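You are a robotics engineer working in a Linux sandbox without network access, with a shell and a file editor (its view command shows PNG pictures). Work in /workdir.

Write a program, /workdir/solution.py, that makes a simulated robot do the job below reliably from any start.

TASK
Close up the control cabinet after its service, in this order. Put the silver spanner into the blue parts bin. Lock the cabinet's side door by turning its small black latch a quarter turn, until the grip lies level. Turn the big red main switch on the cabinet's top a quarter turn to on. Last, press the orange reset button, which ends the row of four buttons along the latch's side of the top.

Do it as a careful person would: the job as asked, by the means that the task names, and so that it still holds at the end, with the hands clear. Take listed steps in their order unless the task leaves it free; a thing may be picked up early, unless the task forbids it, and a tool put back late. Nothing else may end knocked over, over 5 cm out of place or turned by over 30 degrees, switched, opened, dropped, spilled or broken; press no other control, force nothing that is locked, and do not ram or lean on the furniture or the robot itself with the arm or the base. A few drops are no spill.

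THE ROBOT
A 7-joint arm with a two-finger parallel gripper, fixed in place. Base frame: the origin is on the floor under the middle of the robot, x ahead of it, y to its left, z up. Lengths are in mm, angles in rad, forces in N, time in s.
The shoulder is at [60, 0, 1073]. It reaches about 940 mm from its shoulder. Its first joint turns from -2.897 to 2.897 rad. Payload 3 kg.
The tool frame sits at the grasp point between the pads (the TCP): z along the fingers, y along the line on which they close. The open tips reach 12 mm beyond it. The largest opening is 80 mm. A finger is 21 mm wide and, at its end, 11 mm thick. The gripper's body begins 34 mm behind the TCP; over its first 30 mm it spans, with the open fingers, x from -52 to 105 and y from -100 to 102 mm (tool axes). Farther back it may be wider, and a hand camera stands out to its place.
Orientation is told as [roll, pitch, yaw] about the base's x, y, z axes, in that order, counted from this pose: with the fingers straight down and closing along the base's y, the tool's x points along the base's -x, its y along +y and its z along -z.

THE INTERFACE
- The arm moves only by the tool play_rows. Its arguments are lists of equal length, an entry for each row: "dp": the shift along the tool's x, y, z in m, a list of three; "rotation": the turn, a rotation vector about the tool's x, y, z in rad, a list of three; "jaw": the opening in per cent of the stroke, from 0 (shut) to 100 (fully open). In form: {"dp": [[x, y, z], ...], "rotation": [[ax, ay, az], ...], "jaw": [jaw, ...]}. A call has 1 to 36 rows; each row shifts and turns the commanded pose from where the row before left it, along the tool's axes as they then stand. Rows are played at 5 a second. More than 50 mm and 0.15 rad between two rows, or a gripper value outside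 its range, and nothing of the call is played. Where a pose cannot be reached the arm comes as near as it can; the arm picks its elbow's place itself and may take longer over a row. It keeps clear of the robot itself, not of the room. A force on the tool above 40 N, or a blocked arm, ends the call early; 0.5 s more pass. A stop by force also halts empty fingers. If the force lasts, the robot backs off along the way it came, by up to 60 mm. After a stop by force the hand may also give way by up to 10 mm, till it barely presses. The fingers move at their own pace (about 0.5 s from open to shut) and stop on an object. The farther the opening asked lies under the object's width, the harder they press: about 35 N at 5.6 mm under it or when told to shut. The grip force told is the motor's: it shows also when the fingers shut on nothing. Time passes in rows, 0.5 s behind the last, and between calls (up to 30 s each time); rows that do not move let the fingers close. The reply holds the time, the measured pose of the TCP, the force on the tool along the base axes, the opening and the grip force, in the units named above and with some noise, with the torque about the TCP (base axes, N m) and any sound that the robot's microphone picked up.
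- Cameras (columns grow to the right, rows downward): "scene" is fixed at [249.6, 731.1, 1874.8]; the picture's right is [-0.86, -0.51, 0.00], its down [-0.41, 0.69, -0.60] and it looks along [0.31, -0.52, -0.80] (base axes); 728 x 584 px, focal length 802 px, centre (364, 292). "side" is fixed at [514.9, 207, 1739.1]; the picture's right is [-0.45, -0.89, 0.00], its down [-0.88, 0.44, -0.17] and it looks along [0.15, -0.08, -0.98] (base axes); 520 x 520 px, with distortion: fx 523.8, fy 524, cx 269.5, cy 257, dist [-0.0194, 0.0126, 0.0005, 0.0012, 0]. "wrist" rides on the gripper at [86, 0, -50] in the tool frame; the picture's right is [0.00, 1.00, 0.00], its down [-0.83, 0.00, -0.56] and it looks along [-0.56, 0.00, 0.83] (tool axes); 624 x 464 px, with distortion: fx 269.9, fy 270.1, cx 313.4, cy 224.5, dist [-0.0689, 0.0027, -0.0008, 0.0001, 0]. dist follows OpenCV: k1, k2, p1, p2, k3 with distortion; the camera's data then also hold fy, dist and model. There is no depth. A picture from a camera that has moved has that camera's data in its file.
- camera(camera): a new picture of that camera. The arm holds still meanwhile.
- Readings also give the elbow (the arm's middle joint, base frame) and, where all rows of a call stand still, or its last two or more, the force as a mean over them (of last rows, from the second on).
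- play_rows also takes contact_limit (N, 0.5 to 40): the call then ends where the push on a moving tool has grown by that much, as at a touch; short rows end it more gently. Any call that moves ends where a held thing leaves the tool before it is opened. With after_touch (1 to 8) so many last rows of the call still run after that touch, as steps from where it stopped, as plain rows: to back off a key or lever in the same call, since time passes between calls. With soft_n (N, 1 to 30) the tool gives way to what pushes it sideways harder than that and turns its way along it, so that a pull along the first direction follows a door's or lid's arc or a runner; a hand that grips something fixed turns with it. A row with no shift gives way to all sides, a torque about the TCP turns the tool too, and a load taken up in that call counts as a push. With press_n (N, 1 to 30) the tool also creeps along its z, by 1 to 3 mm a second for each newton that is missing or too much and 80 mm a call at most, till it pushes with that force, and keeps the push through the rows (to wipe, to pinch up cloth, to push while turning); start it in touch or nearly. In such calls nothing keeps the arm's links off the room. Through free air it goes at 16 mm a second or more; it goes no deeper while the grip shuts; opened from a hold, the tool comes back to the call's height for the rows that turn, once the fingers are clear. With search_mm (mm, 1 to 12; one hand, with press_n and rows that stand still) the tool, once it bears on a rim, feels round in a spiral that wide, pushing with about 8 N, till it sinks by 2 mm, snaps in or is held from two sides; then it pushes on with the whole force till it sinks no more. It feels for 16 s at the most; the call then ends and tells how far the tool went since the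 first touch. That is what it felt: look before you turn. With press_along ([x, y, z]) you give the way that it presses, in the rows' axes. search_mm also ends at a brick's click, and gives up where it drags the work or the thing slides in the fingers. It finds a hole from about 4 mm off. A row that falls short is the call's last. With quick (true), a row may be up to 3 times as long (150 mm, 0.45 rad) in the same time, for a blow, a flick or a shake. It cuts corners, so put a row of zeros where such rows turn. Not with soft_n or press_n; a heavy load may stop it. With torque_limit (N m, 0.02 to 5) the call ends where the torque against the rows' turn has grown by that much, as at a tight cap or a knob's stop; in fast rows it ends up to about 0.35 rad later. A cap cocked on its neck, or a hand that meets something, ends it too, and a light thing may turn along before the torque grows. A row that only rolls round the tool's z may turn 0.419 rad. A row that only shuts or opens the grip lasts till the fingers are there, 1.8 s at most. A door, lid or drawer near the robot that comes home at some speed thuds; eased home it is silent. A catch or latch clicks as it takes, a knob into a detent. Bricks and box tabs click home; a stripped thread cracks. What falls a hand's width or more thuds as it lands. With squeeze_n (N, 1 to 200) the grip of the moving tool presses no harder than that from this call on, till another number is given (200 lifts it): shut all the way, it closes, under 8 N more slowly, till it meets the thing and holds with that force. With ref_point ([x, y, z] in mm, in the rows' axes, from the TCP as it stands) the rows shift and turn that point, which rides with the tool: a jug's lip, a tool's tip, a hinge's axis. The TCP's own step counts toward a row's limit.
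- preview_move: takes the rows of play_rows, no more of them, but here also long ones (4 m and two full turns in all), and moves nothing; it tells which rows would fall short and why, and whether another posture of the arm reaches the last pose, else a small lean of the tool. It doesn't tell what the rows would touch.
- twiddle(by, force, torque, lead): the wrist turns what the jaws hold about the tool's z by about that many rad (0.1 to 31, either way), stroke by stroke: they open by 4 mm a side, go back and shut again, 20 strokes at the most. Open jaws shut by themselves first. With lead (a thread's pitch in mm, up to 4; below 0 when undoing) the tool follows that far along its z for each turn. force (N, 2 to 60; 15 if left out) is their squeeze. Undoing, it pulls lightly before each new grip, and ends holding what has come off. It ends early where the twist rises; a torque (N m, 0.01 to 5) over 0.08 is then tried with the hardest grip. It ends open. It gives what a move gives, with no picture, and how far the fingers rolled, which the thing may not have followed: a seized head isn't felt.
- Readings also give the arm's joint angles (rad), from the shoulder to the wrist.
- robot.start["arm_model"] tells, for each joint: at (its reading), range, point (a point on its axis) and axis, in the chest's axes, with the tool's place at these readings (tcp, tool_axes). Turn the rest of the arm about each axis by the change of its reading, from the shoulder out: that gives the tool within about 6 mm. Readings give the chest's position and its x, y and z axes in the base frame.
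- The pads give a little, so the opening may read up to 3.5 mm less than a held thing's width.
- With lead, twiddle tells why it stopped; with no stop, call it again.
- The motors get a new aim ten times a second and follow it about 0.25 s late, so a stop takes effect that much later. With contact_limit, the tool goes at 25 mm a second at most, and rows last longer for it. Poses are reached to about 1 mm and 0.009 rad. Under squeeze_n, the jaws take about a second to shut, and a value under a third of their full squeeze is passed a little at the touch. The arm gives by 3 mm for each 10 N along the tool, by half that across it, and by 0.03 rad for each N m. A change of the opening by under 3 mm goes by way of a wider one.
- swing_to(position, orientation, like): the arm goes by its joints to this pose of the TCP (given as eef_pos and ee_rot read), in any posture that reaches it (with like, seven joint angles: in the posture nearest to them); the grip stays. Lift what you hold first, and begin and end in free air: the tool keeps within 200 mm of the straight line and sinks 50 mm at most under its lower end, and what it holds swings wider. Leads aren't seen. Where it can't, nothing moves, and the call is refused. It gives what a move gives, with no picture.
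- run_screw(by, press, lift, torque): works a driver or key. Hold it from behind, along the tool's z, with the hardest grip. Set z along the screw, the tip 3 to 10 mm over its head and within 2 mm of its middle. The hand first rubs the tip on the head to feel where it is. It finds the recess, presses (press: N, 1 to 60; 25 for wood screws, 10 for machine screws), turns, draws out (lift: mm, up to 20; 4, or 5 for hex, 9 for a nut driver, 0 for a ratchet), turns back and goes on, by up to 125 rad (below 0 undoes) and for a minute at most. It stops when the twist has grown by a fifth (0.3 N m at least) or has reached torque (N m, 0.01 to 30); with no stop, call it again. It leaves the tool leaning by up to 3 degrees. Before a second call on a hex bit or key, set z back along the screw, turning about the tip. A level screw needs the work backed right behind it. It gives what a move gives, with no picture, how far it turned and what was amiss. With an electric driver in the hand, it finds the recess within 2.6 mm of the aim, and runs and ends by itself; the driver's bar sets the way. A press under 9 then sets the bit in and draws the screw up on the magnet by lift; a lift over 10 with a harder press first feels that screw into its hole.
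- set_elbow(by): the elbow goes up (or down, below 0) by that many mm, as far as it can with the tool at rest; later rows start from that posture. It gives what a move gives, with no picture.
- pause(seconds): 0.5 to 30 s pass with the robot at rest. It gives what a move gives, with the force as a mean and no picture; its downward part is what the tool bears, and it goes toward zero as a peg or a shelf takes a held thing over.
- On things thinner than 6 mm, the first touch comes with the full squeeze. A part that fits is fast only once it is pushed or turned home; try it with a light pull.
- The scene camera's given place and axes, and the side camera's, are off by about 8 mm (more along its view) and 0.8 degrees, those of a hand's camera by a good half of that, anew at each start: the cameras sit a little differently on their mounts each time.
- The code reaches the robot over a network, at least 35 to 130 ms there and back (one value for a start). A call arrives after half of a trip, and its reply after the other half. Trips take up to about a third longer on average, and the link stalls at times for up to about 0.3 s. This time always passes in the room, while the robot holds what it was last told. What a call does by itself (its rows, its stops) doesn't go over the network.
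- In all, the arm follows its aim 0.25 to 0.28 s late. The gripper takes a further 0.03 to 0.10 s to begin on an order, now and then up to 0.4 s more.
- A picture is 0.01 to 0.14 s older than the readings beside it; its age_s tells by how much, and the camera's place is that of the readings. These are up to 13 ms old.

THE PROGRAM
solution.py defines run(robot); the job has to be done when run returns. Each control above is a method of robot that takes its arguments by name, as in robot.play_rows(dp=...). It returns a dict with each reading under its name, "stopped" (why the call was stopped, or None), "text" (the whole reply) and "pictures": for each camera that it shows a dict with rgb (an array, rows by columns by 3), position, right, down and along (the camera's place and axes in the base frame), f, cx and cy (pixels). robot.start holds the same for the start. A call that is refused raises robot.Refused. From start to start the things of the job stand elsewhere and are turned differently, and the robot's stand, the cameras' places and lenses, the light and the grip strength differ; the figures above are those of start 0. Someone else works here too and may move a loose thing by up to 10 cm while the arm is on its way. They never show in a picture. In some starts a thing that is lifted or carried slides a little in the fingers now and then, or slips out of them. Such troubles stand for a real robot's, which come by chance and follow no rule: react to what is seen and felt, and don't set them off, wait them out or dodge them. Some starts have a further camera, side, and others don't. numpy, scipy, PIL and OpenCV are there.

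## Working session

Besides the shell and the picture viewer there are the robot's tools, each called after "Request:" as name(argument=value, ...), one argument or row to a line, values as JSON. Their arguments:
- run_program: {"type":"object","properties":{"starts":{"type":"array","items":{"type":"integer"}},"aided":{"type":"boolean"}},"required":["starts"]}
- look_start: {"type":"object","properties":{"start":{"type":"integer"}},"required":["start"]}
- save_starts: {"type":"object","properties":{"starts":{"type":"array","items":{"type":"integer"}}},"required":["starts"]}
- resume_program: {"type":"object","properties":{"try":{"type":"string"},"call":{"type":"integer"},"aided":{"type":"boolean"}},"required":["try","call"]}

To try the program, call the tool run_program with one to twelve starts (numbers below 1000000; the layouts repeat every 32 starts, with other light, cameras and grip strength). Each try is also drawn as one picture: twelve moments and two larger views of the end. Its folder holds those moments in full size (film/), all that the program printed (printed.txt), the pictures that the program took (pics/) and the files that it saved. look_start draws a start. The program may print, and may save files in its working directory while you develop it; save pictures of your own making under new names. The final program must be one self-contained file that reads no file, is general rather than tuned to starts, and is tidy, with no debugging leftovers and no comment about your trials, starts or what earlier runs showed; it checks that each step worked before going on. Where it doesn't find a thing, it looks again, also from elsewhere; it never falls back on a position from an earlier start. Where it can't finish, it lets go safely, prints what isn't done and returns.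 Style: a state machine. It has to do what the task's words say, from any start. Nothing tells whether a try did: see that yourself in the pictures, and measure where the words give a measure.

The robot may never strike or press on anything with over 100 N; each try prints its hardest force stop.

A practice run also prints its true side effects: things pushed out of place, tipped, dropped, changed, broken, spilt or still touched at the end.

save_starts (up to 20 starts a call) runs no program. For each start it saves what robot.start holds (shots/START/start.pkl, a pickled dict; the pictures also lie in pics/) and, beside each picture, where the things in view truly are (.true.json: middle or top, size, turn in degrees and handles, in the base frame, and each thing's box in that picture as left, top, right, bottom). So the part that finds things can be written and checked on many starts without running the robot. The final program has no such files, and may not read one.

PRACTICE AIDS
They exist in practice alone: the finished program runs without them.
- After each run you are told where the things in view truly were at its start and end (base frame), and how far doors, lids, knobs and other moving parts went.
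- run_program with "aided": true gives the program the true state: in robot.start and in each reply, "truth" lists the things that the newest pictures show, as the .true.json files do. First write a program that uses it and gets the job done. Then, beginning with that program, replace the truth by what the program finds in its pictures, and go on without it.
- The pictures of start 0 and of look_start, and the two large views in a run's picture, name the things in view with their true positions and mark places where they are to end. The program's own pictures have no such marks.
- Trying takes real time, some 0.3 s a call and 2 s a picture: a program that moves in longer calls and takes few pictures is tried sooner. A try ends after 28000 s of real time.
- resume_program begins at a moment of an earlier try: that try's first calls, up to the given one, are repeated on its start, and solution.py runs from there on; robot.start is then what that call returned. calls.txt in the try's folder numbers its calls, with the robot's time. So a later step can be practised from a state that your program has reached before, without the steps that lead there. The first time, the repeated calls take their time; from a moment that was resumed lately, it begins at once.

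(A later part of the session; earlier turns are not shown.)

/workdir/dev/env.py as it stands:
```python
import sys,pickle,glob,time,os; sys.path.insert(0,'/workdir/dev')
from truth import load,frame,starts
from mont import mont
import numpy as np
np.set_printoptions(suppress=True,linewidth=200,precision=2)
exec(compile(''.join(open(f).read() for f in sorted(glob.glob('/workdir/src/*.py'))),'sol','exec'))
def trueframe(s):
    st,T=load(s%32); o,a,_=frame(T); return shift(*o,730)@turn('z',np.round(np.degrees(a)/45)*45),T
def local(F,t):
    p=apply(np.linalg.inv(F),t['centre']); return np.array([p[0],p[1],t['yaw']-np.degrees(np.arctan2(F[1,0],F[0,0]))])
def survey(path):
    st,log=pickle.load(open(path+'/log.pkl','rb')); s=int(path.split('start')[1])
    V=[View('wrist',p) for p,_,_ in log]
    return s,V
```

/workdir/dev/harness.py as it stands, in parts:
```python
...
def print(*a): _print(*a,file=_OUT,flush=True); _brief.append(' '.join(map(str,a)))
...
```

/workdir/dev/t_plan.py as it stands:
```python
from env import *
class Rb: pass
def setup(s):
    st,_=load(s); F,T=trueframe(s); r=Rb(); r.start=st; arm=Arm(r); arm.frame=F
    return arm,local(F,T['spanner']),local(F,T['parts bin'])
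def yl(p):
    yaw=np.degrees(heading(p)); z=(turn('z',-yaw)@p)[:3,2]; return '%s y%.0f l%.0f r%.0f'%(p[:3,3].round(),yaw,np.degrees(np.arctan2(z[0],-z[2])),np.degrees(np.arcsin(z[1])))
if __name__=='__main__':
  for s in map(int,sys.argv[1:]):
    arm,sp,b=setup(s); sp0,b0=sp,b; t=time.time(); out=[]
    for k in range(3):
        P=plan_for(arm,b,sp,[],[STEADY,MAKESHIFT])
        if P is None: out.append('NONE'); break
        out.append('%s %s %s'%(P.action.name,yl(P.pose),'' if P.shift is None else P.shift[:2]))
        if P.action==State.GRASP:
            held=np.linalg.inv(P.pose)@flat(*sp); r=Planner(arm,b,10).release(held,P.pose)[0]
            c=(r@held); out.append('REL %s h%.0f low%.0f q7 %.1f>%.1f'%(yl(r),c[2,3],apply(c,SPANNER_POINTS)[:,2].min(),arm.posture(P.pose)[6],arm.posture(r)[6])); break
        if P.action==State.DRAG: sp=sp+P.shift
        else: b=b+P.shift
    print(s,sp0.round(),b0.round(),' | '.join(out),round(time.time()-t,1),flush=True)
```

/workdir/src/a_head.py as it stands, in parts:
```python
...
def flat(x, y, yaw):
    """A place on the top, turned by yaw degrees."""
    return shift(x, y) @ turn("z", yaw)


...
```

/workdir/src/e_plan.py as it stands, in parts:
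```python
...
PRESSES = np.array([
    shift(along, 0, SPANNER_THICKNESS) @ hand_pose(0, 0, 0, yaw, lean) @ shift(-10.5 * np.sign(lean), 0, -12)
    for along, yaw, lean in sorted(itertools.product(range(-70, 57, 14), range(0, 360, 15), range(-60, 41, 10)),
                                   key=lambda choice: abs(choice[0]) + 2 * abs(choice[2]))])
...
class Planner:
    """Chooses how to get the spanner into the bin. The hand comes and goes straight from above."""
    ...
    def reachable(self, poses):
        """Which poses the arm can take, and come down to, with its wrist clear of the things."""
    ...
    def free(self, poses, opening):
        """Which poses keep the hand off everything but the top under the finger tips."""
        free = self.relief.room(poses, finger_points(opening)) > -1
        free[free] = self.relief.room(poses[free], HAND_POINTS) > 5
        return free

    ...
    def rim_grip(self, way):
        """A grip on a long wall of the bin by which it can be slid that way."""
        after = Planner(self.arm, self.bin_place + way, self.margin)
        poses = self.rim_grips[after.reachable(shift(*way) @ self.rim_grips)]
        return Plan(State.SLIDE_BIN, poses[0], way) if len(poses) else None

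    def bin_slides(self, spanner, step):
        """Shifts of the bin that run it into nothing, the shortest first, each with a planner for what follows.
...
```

View /workdir/runs/040_start239/film.png

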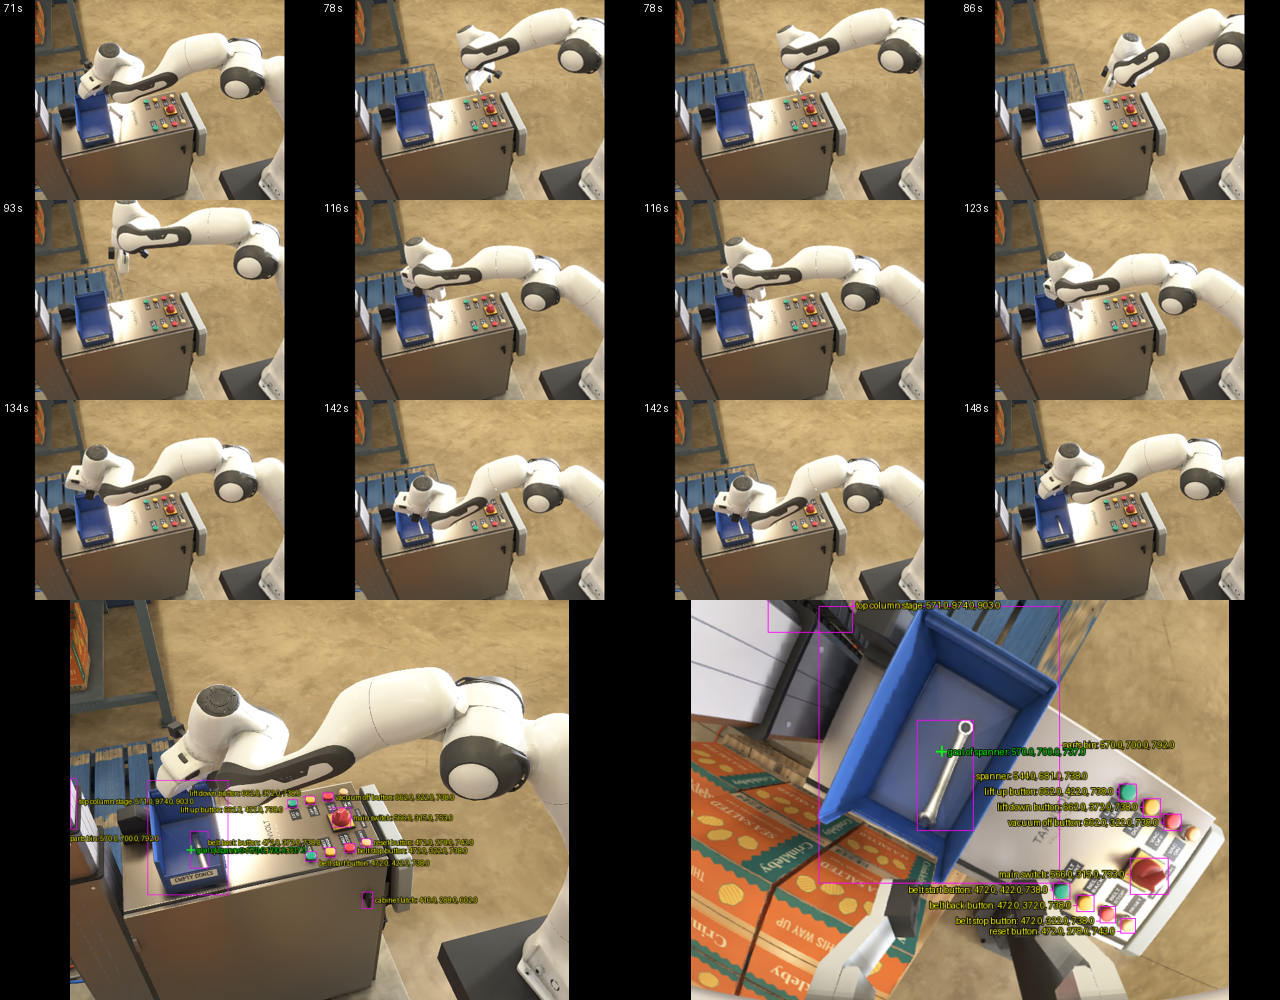

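Request:
run_program(
  starts=[1,4,7,10,13,19,22,26],
  aided=true,
)

```text
start 1: the program ran to its end; ended at 661 s after 270 calls; force stops 0; side effects: none; picture: runs/041_start1/film.png
truly, at the start (base frame, mm): spanner middle [606.0, 444.0, 734.0], turned -179.0 degrees; parts bin middle [661.0, 650.0, 792.0], turned -177.0 degrees; cabinet latch middle [516.0, 188.0, 602.0], turned to 0.0 degrees (shut 0.0, open 90.0); main switch middle [666.0, 215.0, 753.0], turned to 0.0 degrees (shut 0.0, open 90.0); reset button middle [572.0, 178.0, 743.0], slid to -0.0 (shut 0.0, open 4.0)
truly, at the end (base frame, mm): spanner middle [678.0, 668.0, 738.0], turned 82.0 degrees; parts bin middle [663.0, 651.0, 792.0], turned -177.0 degrees; cabinet latch middle [516.0, 188.0, 602.0], turned to 0.0 degrees (shut 0.0, open 90.0); main switch middle [666.0, 215.0, 753.0], turned to 0.0 degrees (shut 0.0, open 90.0); reset button middle [572.0, 178.0, 743.0], slid to -0.0 (shut 0.0, open 4.0); top column stage middle [671.0, 874.0, 903.0], slid to -0.0 (shut -125.0, open 125.0); belt start button middle [572.0, 322.0, 738.0], slid to -0.0 (shut 0.0, open 4.0); lift up button middle [762.0, 322.0, 738.0], slid to -0.0 (shut 0.0, open 4.0); belt back button middle [572.0, 272.0, 738.0], slid to -0.0 (shut 0.0, open 4.0); middle column stage middle [670.0, 877.0, 672.0], slid to -0.0 (shut -125.0, open 125.0); lift down button middle [762.0, 272.0, 738.0], slid to -0.0 (shut 0.0, open 4.0)
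truly, parts that move: cabinet latch turns from 0 (shut) to 90 (open) degrees: 0 at the start, 0 to 0 on the way, 0 at the end; main switch turns from 0 (shut) to 90 (open) degrees: 0 at the start, 0 to 0 on the way, 0 at the end; reset button slides from 0 (shut) to 4 (open) mm: -0 at the start, -0 to -0 on the way, -0 at the end; vacuum off button slides from 0 (shut) to 4 (open) mm: -0 at the start, -0 to -0 on the way, -0 at the end; belt stop button slides from 0 (shut) to 4 (open) mm: -0 at the start, -0 to -0 on the way, -0 at the end; vacuum on button slides from 0 (shut) to 4 (open) mm: -0 at the start, -0 to -0 on the way, -0 at the end; lift down button slides from 0 (shut) to 4 (open) mm: -0 at the start, -0 to -0 on the way, -0 at the end; belt back button slides from 0 (shut) to 4 (open) mm: -0 at the start, -0 to -0 on the way, -0 at the end
.. DRAG [ner49] SURVEY CHOOSE GRASP STOW [ner115] <[107. 139.   5.] tilt 179> CHECK_BIN SURVEY CHOOSE GRASP STOW [ner106] <[-92. 121.   5.] tilt 179> CHECK_BIN SURVEY CHOOSE SLIDE_BIN [bin40] SURVEY CHOOSE SURVEY CHOOSE SURVEY CHOOSE DRAG [ner39] SURVEY CHOOSE DRAG [ner39] SURVEY CHOOSE GRASP STOW [ner122] CHECK_BIN RETURN_BIN [ner40] [bin40] CHECK_BIN RETURN_BIN REACH_LATCH The cabinet is closed up.

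start 4: the program ran to its end; ended at 465 s after 180 calls; force stops 0; side effects: parts bin was pushed out of place; picture: runs/041_start4/film.png
truly, at the start (base frame, mm): spanner middle [465.0, 660.0, 734.0], turned 0.0 degrees; parts bin middle [422.0, 835.0, 792.0], turned 6.0 degrees; cabinet latch middle [266.0, 438.0, 602.0], turned to 0.0 degrees (shut 0.0, open 90.0); main switch middle [416.0, 465.0, 753.0], turned to 0.0 degrees (shut 0.0, open 90.0); reset button middle [322.0, 428.0, 743.0], slid to -0.0 (shut 0.0, open 4.0)
truly, at the end (base frame, mm): spanner middle [532.0, 826.0, 734.0], turned 91.0 degrees; parts bin middle [377.0, 895.0, 792.0], turned 6.0 degrees; cabinet latch middle [266.0, 438.0, 602.0], turned to 0.0 degrees (shut 0.0, open 90.0); main switch middle [416.0, 465.0, 753.0], turned to 0.0 degrees (shut 0.0, open 90.0); reset button middle [322.0, 428.0, 743.0], slid to -0.0 (shut 0.0, open 4.0); lift up button middle [512.0, 572.0, 738.0], slid to -0.0 (shut 0.0, open 4.0); belt start button middle [322.0, 572.0, 738.0], slid to -0.0 (shut 0.0, open 4.0); lift down button middle [512.0, 522.0, 738.0], slid to -0.0 (shut 0.0, open 4.0); belt back button middle [322.0, 522.0, 738.0], slid to -0.0 (shut 0.0, open 4.0); vacuum off button middle [512.0, 472.0, 738.0], slid to -0.0 (shut 0.0, open 4.0); belt stop button middle [322.0, 472.0, 738.0], slid to -0.0 (shut 0.0, open 4.0)
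truly, parts that move: cabinet latch turns from 0 (shut) to 90 (open) degrees: 0 at the start, 0 to 0 on the way, 0 at the end; main switch turns from 0 (shut) to 90 (open) degrees: 0 at the start, 0 to 0 on the way, 0 at the end; reset button slides from 0 (shut) to 4 (open) mm: -0 at the start, -0 to -0 on the way, -0 at the end; belt stop button slides from 0 (shut) to 4 (open) mm: -0 at the start, -0 to -0 on the way, -0 at the end; vacuum off button slides from 0 (shut) to 4 (open) mm: -0 at the start, -0 to -0 on the way, -0 at the end; vacuum on button slides from 0 (shut) to 4 (open) mm: -0 at the start, -0 to -0 on the way, -0 at the end; belt back button slides from 0 (shut) to 4 (open) mm: -0 at the start, -0 to -0 on the way, -0 at the end; lift down button slides from 0 (shut) to 4 (open) mm: -0 at the start, -0 to -0 on the way, -0 at the end
.. SLIDE_BIN [bin74] SURVEY CHOOSE GRASP STOW [ner51] <[  35. -163.   44.] tilt 29> CHECK_BIN SURVEY CHOOSE PLUCK STOW [ner117] <[147. -85.   4.] tilt 179> CHECK_BIN SURVEY CHOOSE SURVEY CHOOSE SURVEY CHOOSE SURVEY CHOOSE SURVEY CHOOSE Stopped: the hand cannot get at the spanner or the bin. Not done: put the spanner into the bin; lock the door; turn the main switch on; press the reset button.

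start 7: the program ran to its end; ended at 468 s after 197 calls; force stops 0; side effects: none; picture: runs/041_start7/film.png
truly, at the start (base frame, mm): spanner middle [800.0, 27.0, 734.0], turned -54.0 degrees; parts bin middle [873.0, 171.0, 792.0], turned 34.0 degrees; cabinet latch middle [498.0, -19.0, 602.0], turned to -0.0 degrees (shut 0.0, open 90.0); main switch middle [623.0, -107.0, 753.0], turned to 0.0 degrees (shut 0.0, open 90.0); reset button middle [530.0, -66.0, 743.0], slid to -0.0 (shut 0.0, open 4.0); belt stop button middle [561.0, -35.0, 738.0], slid to -0.0 (shut 0.0, open 4.0); belt back button middle [597.0, 0.0, 738.0], slid to -0.0 (shut 0.0, open 4.0); vacuum on button middle [665.0, -201.0, 743.0], slid to -0.0 (shut 0.0, open 4.0); belt start button middle [632.0, 36.0, 738.0], slid to -0.0 (shut 0.0, open 4.0); vacuum off button middle [696.0, -169.0, 738.0], slid to -0.0 (shut 0.0, open 4.0); lift down button middle [731.0, -134.0, 738.0], slid to -0.0 (shut 0.0, open 4.0)
truly, at the end (base frame, mm): spanner middle [882.0, 165.0, 738.0], turned -41.0 degrees; parts bin middle [873.0, 172.0, 792.0], turned 34.0 degrees; cabinet latch middle [498.0, -19.0, 602.0], turned to 0.0 degrees (shut 0.0, open 90.0); main switch middle [623.0, -107.0, 753.0], turned to 0.0 degrees (shut 0.0, open 90.0); reset button middle [530.0, -66.0, 743.0], slid to -0.0 (shut 0.0, open 4.0); belt start button middle [632.0, 36.0, 738.0], slid to -0.0 (shut 0.0, open 4.0); top column stage middle [1092.0, 356.0, 903.0], slid to -0.0 (shut -125.0, open 125.0); lift up button middle [767.0, -99.0, 738.0], slid to -0.0 (shut 0.0, open 4.0); belt back button middle [597.0, 0.0, 738.0], slid to -0.0 (shut 0.0, open 4.0); lift down button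 middle [731.0, -134.0, 738.0], slid to -0.0 (shut 0.0, open 4.0); belt stop button middle [561.0, -35.0, 738.0], slid to -0.0 (shut 0.0, open 4.0); vacuum off button middle [696.0, -169.0, 738.0], slid to -0.0 (shut 0.0, open 4.0)
truly, parts that move: cabinet latch turns from 0 (shut) to 90 (open) degrees: -0 at the start, -0 to -0 on the way, 0 at the end; main switch turns from 0 (shut) to 90 (open) degrees: 0 at the start, 0 to 0 on the way, 0 at the end; reset button slides from 0 (shut) to 4 (open) mm: -0 at the start, -0 to -0 on the way, -0 at the end; belt stop button slides from 0 (shut) to 4 (open) mm: -0 at the start, -0 to -0 on the way, -0 at the end; belt back button slides from 0 (shut) to 4 (open) mm: -0 at the start, -0 to -0 on the way, -0 at the end; vacuum on button slides from 0 (shut) to 4 (open) mm: -0 at the start, -0 to -0 on the way, -0 at the end; belt start button slides from 0 (shut) to 4 (open) mm: -0 at the start, -0 to -0 on the way, -0 at the end; vacuum off button slides from 0 (shut) to 4 (open) mm: -0 at the start, -0 to -0 on the way, -0 at the end
.. DRAG [ner48] SURVEY CHOOSE GRASP STOW <[-150.   83.    3.] tilt 1> CHECK_BIN SURVEY CHOOSE DRAG [ner119] SURVEY CHOOSE GRASP STOW [ner84] <[-139.   -3.    3.] tilt 1> CHECK_BIN SURVEY CHOOSE DRAG [ner39] SURVEY CHOOSE GRASP STOW [ner94] CHECK_BIN RETURN_BIN REACH_LATCH The cabinet is closed up.

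start 10: the program ran to its end; ended at 79 s after 43 calls; force stops 0; side effects: none; picture: runs/041_start10/film.png
truly, at the start (base frame, mm): spanner middle [750.0, -51.0, 734.0], turned -9.0 degrees; parts bin middle [915.0, 33.0, 792.0], turned -135.0 degrees; cabinet latch middle [498.0, -90.0, 602.0], turned to 0.0 degrees (shut 0.0, open 90.0); main switch middle [623.0, -177.0, 753.0], turned to 0.0 degrees (shut 0.0, open 90.0); reset button middle [530.0, -137.0, 743.0], slid to -0.0 (shut 0.0, open 4.0)
truly, at the end (base frame, mm): spanner middle [847.0, 56.0, 775.0], turned -20.0 degrees; parts bin middle [915.0, 33.0, 792.0], turned -135.0 degrees; cabinet latch middle [498.0, -90.0, 602.0], turned to 0.0 degrees (shut 0.0, open 90.0); main switch middle [623.0, -177.0, 753.0], turned to 0.0 degrees (shut 0.0, open 90.0); reset button middle [530.0, -137.0, 743.0], slid to -0.0 (shut 0.0, open 4.0); lift up button middle [767.0, -169.0, 738.0], slid to -0.0 (shut 0.0, open 4.0); belt start button middle [632.0, -35.0, 738.0], slid to -0.0 (shut 0.0, open 4.0); top column stage middle [1092.0, 286.0, 903.0], slid to -0.0 (shut -125.0, open 125.0); lift down button middle [731.0, -205.0, 738.0], slid to -0.0 (shut 0.0, open 4.0); belt back button middle [597.0, -70.0, 738.0], slid to -0.0 (shut 0.0, open 4.0); vacuum off button middle [696.0, -240.0, 738.0], slid to -0.0 (shut 0.0, open 4.0); belt stop button middle [561.0, -106.0, 738.0], slid to -0.0 (shut 0.0, open 4.0); vacuum on button middle [665.0, -271.0, 743.0], slid to -0.0 (shut 0.0, open 4.0)
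truly, parts that move: cabinet latch turns from 0 (shut) to 90 (open) degrees: 0 at the start, 0 to 0 on the way, 0 at the end; main switch turns from 0 (shut) to 90 (open) degrees: 0 at the start, 0 to 0 on the way, 0 at the end; reset button slides from 0 (shut) to 4 (open) mm: -0 at the start, -0 to -0 on the way, -0 at the end; belt stop button slides from 0 (shut) to 4 (open) mm: -0 at the start, -0 to -0 on the way, -0 at the end; vacuum off button slides from 0 (shut) to 4 (open) mm: -0 at the start, -0 to -0 on the way, -0 at the end; vacuum on button slides from 0 (shut) to 4 (open) mm: -0 at the start, -0 to -0 on the way, -0 at the end; belt back button slides from 0 (shut) to 4 (open) mm: -0 at the start, -0 to -0 on the way, -0 at the end; lift down button slides from 0 (shut) to 4 (open) mm: -0 at the start, -0 to -0 on the way, -0 at the end
.. GRASP STOW [ner124] <[ 34. -63.  45.] tilt 27> CHECK_BIN RETURN_BIN REACH_LATCH The cabinet is closed up.

start 13: the program ran to its end; ended at 241 s after 113 calls; force stops 0; side effects: none; picture: runs/041_start13/film.png
truly, at the start (base frame, mm): spanner middle [773.0, -58.0, 734.0], turned 152.0 degrees; parts bin middle [899.0, 118.0, 792.0], turned -46.0 degrees; cabinet latch middle [498.0, -90.0, 602.0], turned to 0.0 degrees (shut 0.0, open 90.0); main switch middle [623.0, -177.0, 753.0], turned to 0.0 degrees (shut 0.0, open 90.0); reset button middle [530.0, -137.0, 743.0], slid to -0.0 (shut 0.0, open 4.0); belt stop button middle [561.0, -106.0, 738.0], slid to -0.0 (shut 0.0, open 4.0); belt back button middle [597.0, -70.0, 738.0], slid to -0.0 (shut 0.0, open 4.0); belt start button middle [632.0, -35.0, 738.0], slid to -0.0 (shut 0.0, open 4.0)
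truly, at the end (base frame, mm): spanner middle [890.0, 112.0, 738.0], turned -88.0 degrees; parts bin middle [899.0, 118.0, 792.0], turned -46.0 degrees; cabinet latch middle [498.0, -90.0, 602.0], turned to 0.0 degrees (shut 0.0, open 90.0); main switch middle [623.0, -177.0, 753.0], turned to 0.0 degrees (shut 0.0, open 90.0); reset button middle [530.0, -137.0, 743.0], slid to -0.0 (shut 0.0, open 4.0); top column stage middle [1092.0, 286.0, 903.0], slid to -0.0 (shut -125.0, open 125.0); belt start button middle [632.0, -35.0, 738.0], slid to -0.0 (shut 0.0, open 4.0); lift up button middle [767.0, -169.0, 738.0], slid to -0.0 (shut 0.0, open 4.0); belt back button middle [597.0, -70.0, 738.0], slid to -0.0 (shut 0.0, open 4.0); lift down button middle [731.0, -205.0, 738.0], slid to -0.0 (shut 0.0, open 4.0); belt stop button middle [561.0, -106.0, 738.0], slid to -0.0 (shut 0.0, open 4.0)
truly, parts that move: cabinet latch turns from 0 (shut) to 90 (open) degrees: 0 at the start, 0 to 0 on the way, 0 at the end; main switch turns from 0 (shut) to 90 (open) degrees: 0 at the start, 0 to 0 on the way, 0 at the end; reset button slides from 0 (shut) to 4 (open) mm: -0 at the start, -0 to -0 on the way, -0 at the end; belt stop button slides from 0 (shut) to 4 (open) mm: -0 at the start, -0 to -0 on the way, -0 at the end; belt back button slides from 0 (shut) to 4 (open) mm: -0 at the start, -0 to -0 on the way, -0 at the end; belt start button slides from 0 (shut) to 4 (open) mm: -0 at the start, -0 to -0 on the way, -0 at the end; vacuum on button slides from 0 (shut) to 4 (open) mm: -0 at the start, -0 to -0 on the way, -0 at the end; vacuum off button slides from 0 (shut) to 4 (open) mm: -0 at the start, -0 to -0 on the way, -0 at the end
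.. DRAG [ner65] SURVEY CHOOSE DRAG [ner47] SURVEY CHOOSE DRAG [ner35] SURVEY CHOOSE GRASP STOW [ner177] <[ -1. -11.   8.] tilt 179> CHECK_BIN RETURN_BIN REACH_LATCH The cabinet is closed up.

start 19: the program ran to its end; ended at 459 s after 217 calls; force stops 0; side effects: none; picture: runs/041_start19/film.png
truly, at the start (base frame, mm): spanner middle [721.0, 57.0, 734.0], turned -45.0 degrees; parts bin middle [877.0, 136.0, 792.0], turned 144.0 degrees; cabinet latch middle [498.0, 51.0, 602.0], turned to 0.0 degrees (shut 0.0, open 90.0); main switch middle [623.0, -36.0, 753.0], turned to 0.0 degrees (shut 0.0, open 90.0); reset button middle [530.0, 4.0, 743.0], slid to -0.0 (shut 0.0, open 4.0); belt stop button middle [561.0, 36.0, 738.0], slid to -0.0 (shut 0.0, open 4.0)
truly, at the end (base frame, mm): spanner middle [886.0, 129.0, 859.0], turned -37.0 degrees; parts bin middle [879.0, 133.0, 792.0], turned 144.0 degrees; cabinet latch middle [498.0, 51.0, 602.0], turned to 0.0 degrees (shut 0.0, open 90.0); main switch middle [623.0, -36.0, 753.0], turned to 0.0 degrees (shut 0.0, open 90.0); reset button middle [530.0, 4.0, 743.0], slid to -0.0 (shut 0.0, open 4.0); lift up button middle [767.0, -28.0, 738.0], slid to -0.0 (shut 0.0, open 4.0); belt start button middle [632.0, 106.0, 738.0], slid to -0.0 (shut 0.0, open 4.0); lift down button middle [731.0, -63.0, 738.0], slid to -0.0 (shut 0.0, open 4.0); belt back button middle [597.0, 71.0, 738.0], slid to -0.0 (shut 0.0, open 4.0); vacuum off button middle [696.0, -99.0, 738.0], slid to -0.0 (shut 0.0, open 4.0); belt stop button middle [561.0, 36.0, 738.0], slid to -0.0 (shut 0.0, open 4.0); vacuum on button middle [665.0, -130.0, 743.0], slid to -0.0 (shut 0.0, open 4.0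); top column stage middle [1092.0, 427.0, 903.0], slid to -0.0 (shut -125.0, open 125.0)
truly, parts that move: cabinet latch turns from 0 (shut) to 90 (open) degrees: 0 at the start, 0 to 0 on the way, 0 at the end; main switch turns from 0 (shut) to 90 (open) degrees: 0 at the start, 0 to 0 on the way, 0 at the end; reset button slides from 0 (shut) to 4 (open) mm: -0 at the start, -0 to -0 on the way, -0 at the end; belt stop button slides from 0 (shut) to 4 (open) mm: -0 at the start, -0 to -0 on the way, -0 at the end; vacuum off button slides from 0 (shut) to 4 (open) mm: -0 at the start, -0 to -0 on the way, -0 at the end; vacuum on button slides from 0 (shut) to 4 (open) mm: -0 at the start, -0 to -0 on the way, -0 at the end; belt back button slides from 0 (shut) to 4 (open) mm: -0 at the start, -0 to -0 on the way, -0 at the end; lift down button slides from 0 (shut) to 4 (open) mm: -0 at the start, -0 to -0 on the way, -0 at the end
.. SLIDE_BIN [bin129] SURVEY CHOOSE SLIDE_BIN [bin15] SURVEY CHOOSE DRAG [ner8] SURVEY CHOOSE GRASP STOW [ner102] <[  9. 169.   4.] tilt 179> CHECK_BIN SURVEY CHOOSE DRAG [ner65] SURVEY CHOOSE GRASP STOW [ner19] <[ -9.  -2. 129.] tilt 179> CHECK_BIN RETURN_BIN [ner136] [bin136] CHECK_BIN RETURN_BIN REACH_LATCH The cabinet is closed up.

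start 22: the program ran to its end; ended at 436 s after 178 calls; force stops 0; side effects: none; picture: runs/041_start22/film.png
truly, at the start (base frame, mm): spanner middle [670.0, 462.0, 734.0], turned 0.0 degrees; parts bin middle [622.0, 702.0, 792.0], turned -26.0 degrees; cabinet latch middle [516.0, 288.0, 602.0], turned to 0.0 degrees (shut 0.0, open 90.0); main switch middle [666.0, 315.0, 753.0], turned to 0.0 degrees (shut 0.0, open 90.0); reset button middle [572.0, 278.0, 743.0], slid to -0.0 (shut 0.0, open 4.0)
truly, at the end (base frame, mm): spanner middle [696.0, 626.0, 734.0], turned -121.0 degrees; parts bin middle [622.0, 702.0, 792.0], turned -27.0 degrees; cabinet latch middle [516.0, 288.0, 602.0], turned to 0.0 degrees (shut 0.0, open 90.0); main switch middle [666.0, 315.0, 753.0], turned to 0.0 degrees (shut 0.0, open 90.0); reset button middle [572.0, 278.0, 743.0], slid to -0.0 (shut 0.0, open 4.0); belt start button middle [572.0, 422.0, 738.0], slid to -0.0 (shut 0.0, open 4.0); lift up button middle [762.0, 422.0, 738.0], slid to -0.0 (shut 0.0, open 4.0); belt back button middle [572.0, 372.0, 738.0], slid to -0.0 (shut 0.0, open 4.0); lift down button middle [762.0, 372.0, 738.0], slid to -0.0 (shut 0.0, open 4.0); belt stop button middle [572.0, 322.0, 738.0], slid to -0.0 (shut 0.0, open 4.0); vacuum off button middle [762.0, 322.0, 738.0], slid to -0.0 (shut 0.0, open 4.0); vacuum on button middle [762.0, 278.0, 743.0], slid to -0.0 (shut 0.0, open 4.0)
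truly, parts that move: cabinet latch turns from 0 (shut) to 90 (open) degrees: 0 at the start, 0 to 0 on the way, 0 at the end; main switch turns from 0 (shut) to 90 (open) degrees: 0 at the start, 0 to 0 on the way, 0 at the end; reset button slides from 0 (shut) to 4 (open) mm: -0 at the start, -0 to -0 on the way, -0 at the end; belt stop button slides from 0 (shut) to 4 (open) mm: -0 at the start, -0 to -0 on the way, -0 at the end; belt back button slides from 0 (shut) to 4 (open) mm: -0 at the start, -0 to -0 on the way, -0 at the end; vacuum off button slides from 0 (shut) to 4 (open) mm: -0 at the start, -0 to -0 on the way, -0 at the end; vacuum on button slides from 0 (shut) to 4 (open) mm: -0 at the start, -0 to -0 on the way, -0 at the end; lift down button slides from 0 (shut) to 4 (open) mm: -0 at the start, -0 to -0 on the way, -0 at the end
.. DRAG [ner28] SURVEY CHOOSE GRASP STOW SHORT SHORT <[ 172. -185.    5.] tilt 1> CHECK_BIN SURVEY CHOOSE GRASP STOW <[100. -35.   5.] tilt 1> CHECK_BIN SURVEY CHOOSE SURVEY CHOOSE SURVEY CHOOSE SURVEY CHOOSE SURVEY CHOOSE Stopped: the hand cannot get at the spanner or the bin. Not done: put the spanner into the bin; lock the door; turn the main switch on; press the reset button.

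start 26: the program ran to its end; ended at 295 s after 138 calls; force stops 0; side effects: none; picture: runs/041_start26/film.png
truly, at the start (base frame, mm): spanner middle [822.0, 133.0, 734.0], turned 104.0 degrees; parts bin middle [895.0, 283.0, 792.0], turned -140.0 degrees; cabinet latch middle [498.0, 122.0, 602.0], turned to 0.0 degrees (shut 0.0, open 90.0); main switch middle [623.0, 35.0, 753.0], turned to 0.0 degrees (shut 0.0, open 90.0); reset button middle [530.0, 75.0, 743.0], slid to -0.0 (shut 0.0, open 4.0); belt stop button middle [561.0, 106.0, 738.0], slid to -0.0 (shut 0.0, open 4.0); belt back button middle [597.0, 142.0, 738.0], slid to -0.0 (shut 0.0, open 4.0); belt start button middle [632.0, 177.0, 738.0], slid to -0.0 (shut 0.0, open 4.0)
truly, at the end (base frame, mm): spanner middle [934.0, 282.0, 738.0], turned 119.0 degrees; parts bin middle [896.0, 285.0, 792.0], turned -141.0 degrees; cabinet latch middle [498.0, 122.0, 602.0], turned to 0.0 degrees (shut 0.0, open 90.0); main switch middle [623.0, 35.0, 753.0], turned to 0.0 degrees (shut 0.0, open 90.0); reset button middle [530.0, 75.0, 743.0], slid to -0.0 (shut 0.0, open 4.0); belt start button middle [632.0, 177.0, 738.0], slid to -0.0 (shut 0.0, open 4.0); lift up button middle [766.0, 43.0, 738.0], slid to -0.0 (shut 0.0, open 4.0); top column stage middle [1092.0, 498.0, 903.0], slid to -0.0 (shut -125.0, open 125.0); belt back button middle [597.0, 142.0, 738.0], slid to -0.0 (shut 0.0, open 4.0); lift down button middle [731.0, 7.0, 738.0], slid to -0.0 (shut 0.0, open 4.0); belt stop button middle [561.0, 106.0, 738.0], slid to -0.0 (shut 0.0, open 4.0); vacuum off button middle [696.0, -28.0, 738.0], slid to -0.0 (shut 0.0, open 4.0); vacuum on button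 middle [665.0, -59.0, 743.0], slid to -0.0 (shut 0.0, open 4.0)
truly, parts that move: cabinet latch turns from 0 (shut) to 90 (open) degrees: 0 at the start, 0 to 0 on the way, 0 at the end; main switch turns from 0 (shut) to 90 (open) degrees: 0 at the start, 0 to 0 on the way, 0 at the end; reset button slides from 0 (shut) to 4 (open) mm: -0 at the start, -0 to -0 on the way, -0 at the end; belt stop button slides from 0 (shut) to 4 (open) mm: -0 at the start, -0 to -0 on the way, -0 at the end; belt back button slides from 0 (shut) to 4 (open) mm: -0 at the start, -0 to -0 on the way, -0 at the end; belt start button slides from 0 (shut) to 4 (open) mm: -0 at the start, -0 to -0 on the way, -0 at the end; vacuum on button slides from 0 (shut) to 4 (open) mm: -0 at the start, -0 to -0 on the way, -0 at the end; vacuum off button slides from 0 (shut) to 4 (open) mm: -0 at the start, -0 to -0 on the way, -0 at the end
.. DRAG [ner83] SURVEY CHOOSE GRASP STOW [ner87] <[163. -36.   4.] tilt 1> CHECK_BIN SURVEY CHOOSE GRASP STOW <[160. -38.   4.] tilt 1> CHECK_BIN SURVEY CHOOSE GRASP STOW CHECK_BIN RETURN_BIN REACH_LATCH The cabinet is closed up.
```

```bash
cd /workdir; export OMP_NUM_THREADS=1; cp runs/041_start19/log.pkl /tmp/l19.pkl; for s in 4 22 1; do grep -e find_bin -e find_spanner -e fit_propped -e plan_for runs/041_start$s/trace.txt | tail -22 | sed 's/array//g' | cut -c1-150 | head -$([ $s = 1 ] && echo 22 || echo 10); echo; done; cat > dev/t21.py <<'EOF'
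from t_plan import *
for s,sp,b in ((4,(116,361,91),(-39,430,6)),(22,(30,311,-121),(-44,387,-27))):
    arm,_,_=setup(s); sp=np.array(sp,float); b=np.array(b,float)
    for m in (10,5):
        P=Planner(arm,b,m); pr=flat(*sp)@PRESSES; f=P.free(pr,0); r=P.reachable(pr[f])
        sl=list(P.bin_slides(flat(*sp),20))
        print(s,m,'bin in reach',P.bin_in_reach,'presses',f.sum(),r.sum(),'rim grips',len(P.rim_grips),'slides',len(sl))
        if m==5:
            for way,after in sl:
                f=after.free(pr,0); print('   ',way[:2],after.bin_in_reach,f.sum(),after.reachable(pr[f]).sum(),P.rim_grip(way) is not None)
EOF
cd dev; python t21.py
```

```text
      fit_propped_spanner (([ 10., 272.,  45., 660., -29.,  -6.]), 0.69, 0.19)
      plan_for_propped ('PLUCK', ([ 15.58, 262.43,  37.6 ]), ([-0.43,  0.55, -0.72]), None)
      find_bin [-40.55 431.37   5.94]
      fit_propped_spanner (([ 107.,  290.,   38., -224.,   40.,   30.]), 0.43, 0.0)
      find_spanner (([113., 363.,  93.]), 4.0, 0.73, 1.0)
      plan_for None
      find_bin [-40.54 431.86   5.9 ]
      fit_propped_spanner (([ 101.,  276.,   44., -222.,   39.,   30.]), 0.47, -0.0)
      find_spanner (([113., 364.,  93.]), 4.0, 0.7, 1.0)
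      plan_for None

      find_spanner (([ 32., 147., 359.]), 4.0, 0.85, 0.59)
      find_spanner (([ 32., 146., 360.]), 4.0, 0.77, 0.29)
      find_bin [-45.29 389.5  333.4 ]
      fit_propped_spanner (([-135.,  217.,    6.,  451.,    9.,  -84.]), 0.39, -0.0)
      find_spanner (([ 29. , 314. , 237.5]), 4.0, 0.74, 1.0)
      plan_for None
      find_bin [-46.48 389.14 333.89]
      fit_propped_spanner (([106., 339.,  36., 140.,  39.,  30.]), 0.42, 0.02)
      find_spanner (([ 28., 314., 238.]), 4.0, 0.71, 1.0)
      plan_for None

      fit_propped_spanner (([105., 285.,  47., 141.,  46.,  30.]), 0.4, -0.0)
      find_spanner (([ 93., 323., 277.]), 4.0, 0.62, 1.0)
      plan_for None
      find_bin [-44.82 436.23 182.71]
      fit_propped_spanner (([105., 285.,  47., 141.,  46.,  30.]), 0.39, -0.0)
      find_spanner (([ 93. , 323. , 276.5]), 4.0, 0.61, 1.0)
      plan_for ('DRAG', ([ 98.98, 264.94,  21.76]), ([ 0.11,  0.76, -0.64]), ([-30, -40,   0]))
      find_spanner (([ 94., 324., 278.]), 4.0, 0.71, 0.67)
      find_spanner (([ 93., 325., 278.]), 4.0, 0.83, 0.74)
      find_bin [-45.38 435.92 182.74]
      fit_propped_spanner (([ 64., 267.,   5., 276.,   3., 120.]), 0.46, 0.0)
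      find_spanner (([ 73., 289., 277.]), 4.0, 0.65, 1.0)
      plan_for ('DRAG', ([ 80.37, 252.62,  20.87]), ([ 0.13,  0.31, -0.94]), ([-10, -40,   0]))
      find_spanner (([ 73. , 290. , 277.5]), 4.0, 0.78, 1.0)
      find_spanner (([ 73. , 293. , 276.5]), 4.0, 0.75, 1.0)
      find_bin [-45.34 436.12 182.68]
      fit_propped_spanner (([ 59., 241.,   7., 282.,  -6., -60.]), 0.51, 0.0)
      find_spanner (([ 64., 250., 276.]), 4.0, 0.62, 1.0)
      plan_for ('GRASP', ([ 64.31, 247.02,  15.94]), ([-0.07,  0.64, -0.77]), None)
      find_spanner (([ 64., 247., 277.]), 4.0, 0.49, 0.56)
      find_spanner (([ 64. , 250. , 277.5]), 4.0, 0.72, 0.51)
      find_spanner (([ 63. , 250. , 276.5]), 4.0, 0.76, 0.49)

4 10 bin in reach True presses 182 0 rim grips 4 slides 36
4 5 bin in reach True presses 242 0 rim grips 9 slides 36
    [20  0] True 109 0 True
    [  0 -20] True 192 0 True
    [ 0 20] True 314 0 True
    [-20   0] True 377 0 True
    [ 20 -20] True 71 0 True
    [20 20] True 166 0 True
    [-20  20] True 443 0 True
    [-20 -20] True 317 0 True
    [  0 -40] True 164 0 True
    [-20 -40] True 284 0 True
    [ 20 -40] True 52 0 True
    [  0 -60] True 140 0 True
    [-20 -60] True 273 0 True
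    [ 20 -60] True 44 0 True
    [ 40 -60] True 0 0 True
    [  0 -80] True 138 0 True
    [-20 -80] True 276 0 True
    [ 20 -80] True 39 0 True
    [ 40 -80] True 0 0 True
    [   0 -100] True 143 0 True
    [  20 -100] True 44 0 True
    [ -20 -100] True 292 0 True
    [  40 -100] True 0 0 True
    [   0 -120] True 149 0 True
    [  20 -120] True 54 0 True
    [ -20 -120] True 321 0 True
    [  40 -120] True 0 0 True
    [   0 -140] True 159 0 True
    [ -20 -140] True 371 0 True
    [  20 -140] True 64 0 True
    [  40 -140] True 3 0 True
    [  60 -140] True 0 0 True
    [   0 -160] True 174 0 True
    [  20 -160] True 76 0 True
    [ -20 -160] True 414 0 True
    [  40 -160] True 6 0 True
22 10 bin in reach True presses 0 0 rim grips 14 slides 4
22 5 bin in reach True presses 0 0 rim grips 25 slides 4
    [  0 -20] True 0 0 True
    [-20   0] True 11 0 True
    [-20 -20] True 0 0 True
    [-20 -40] True 0 0 True
```

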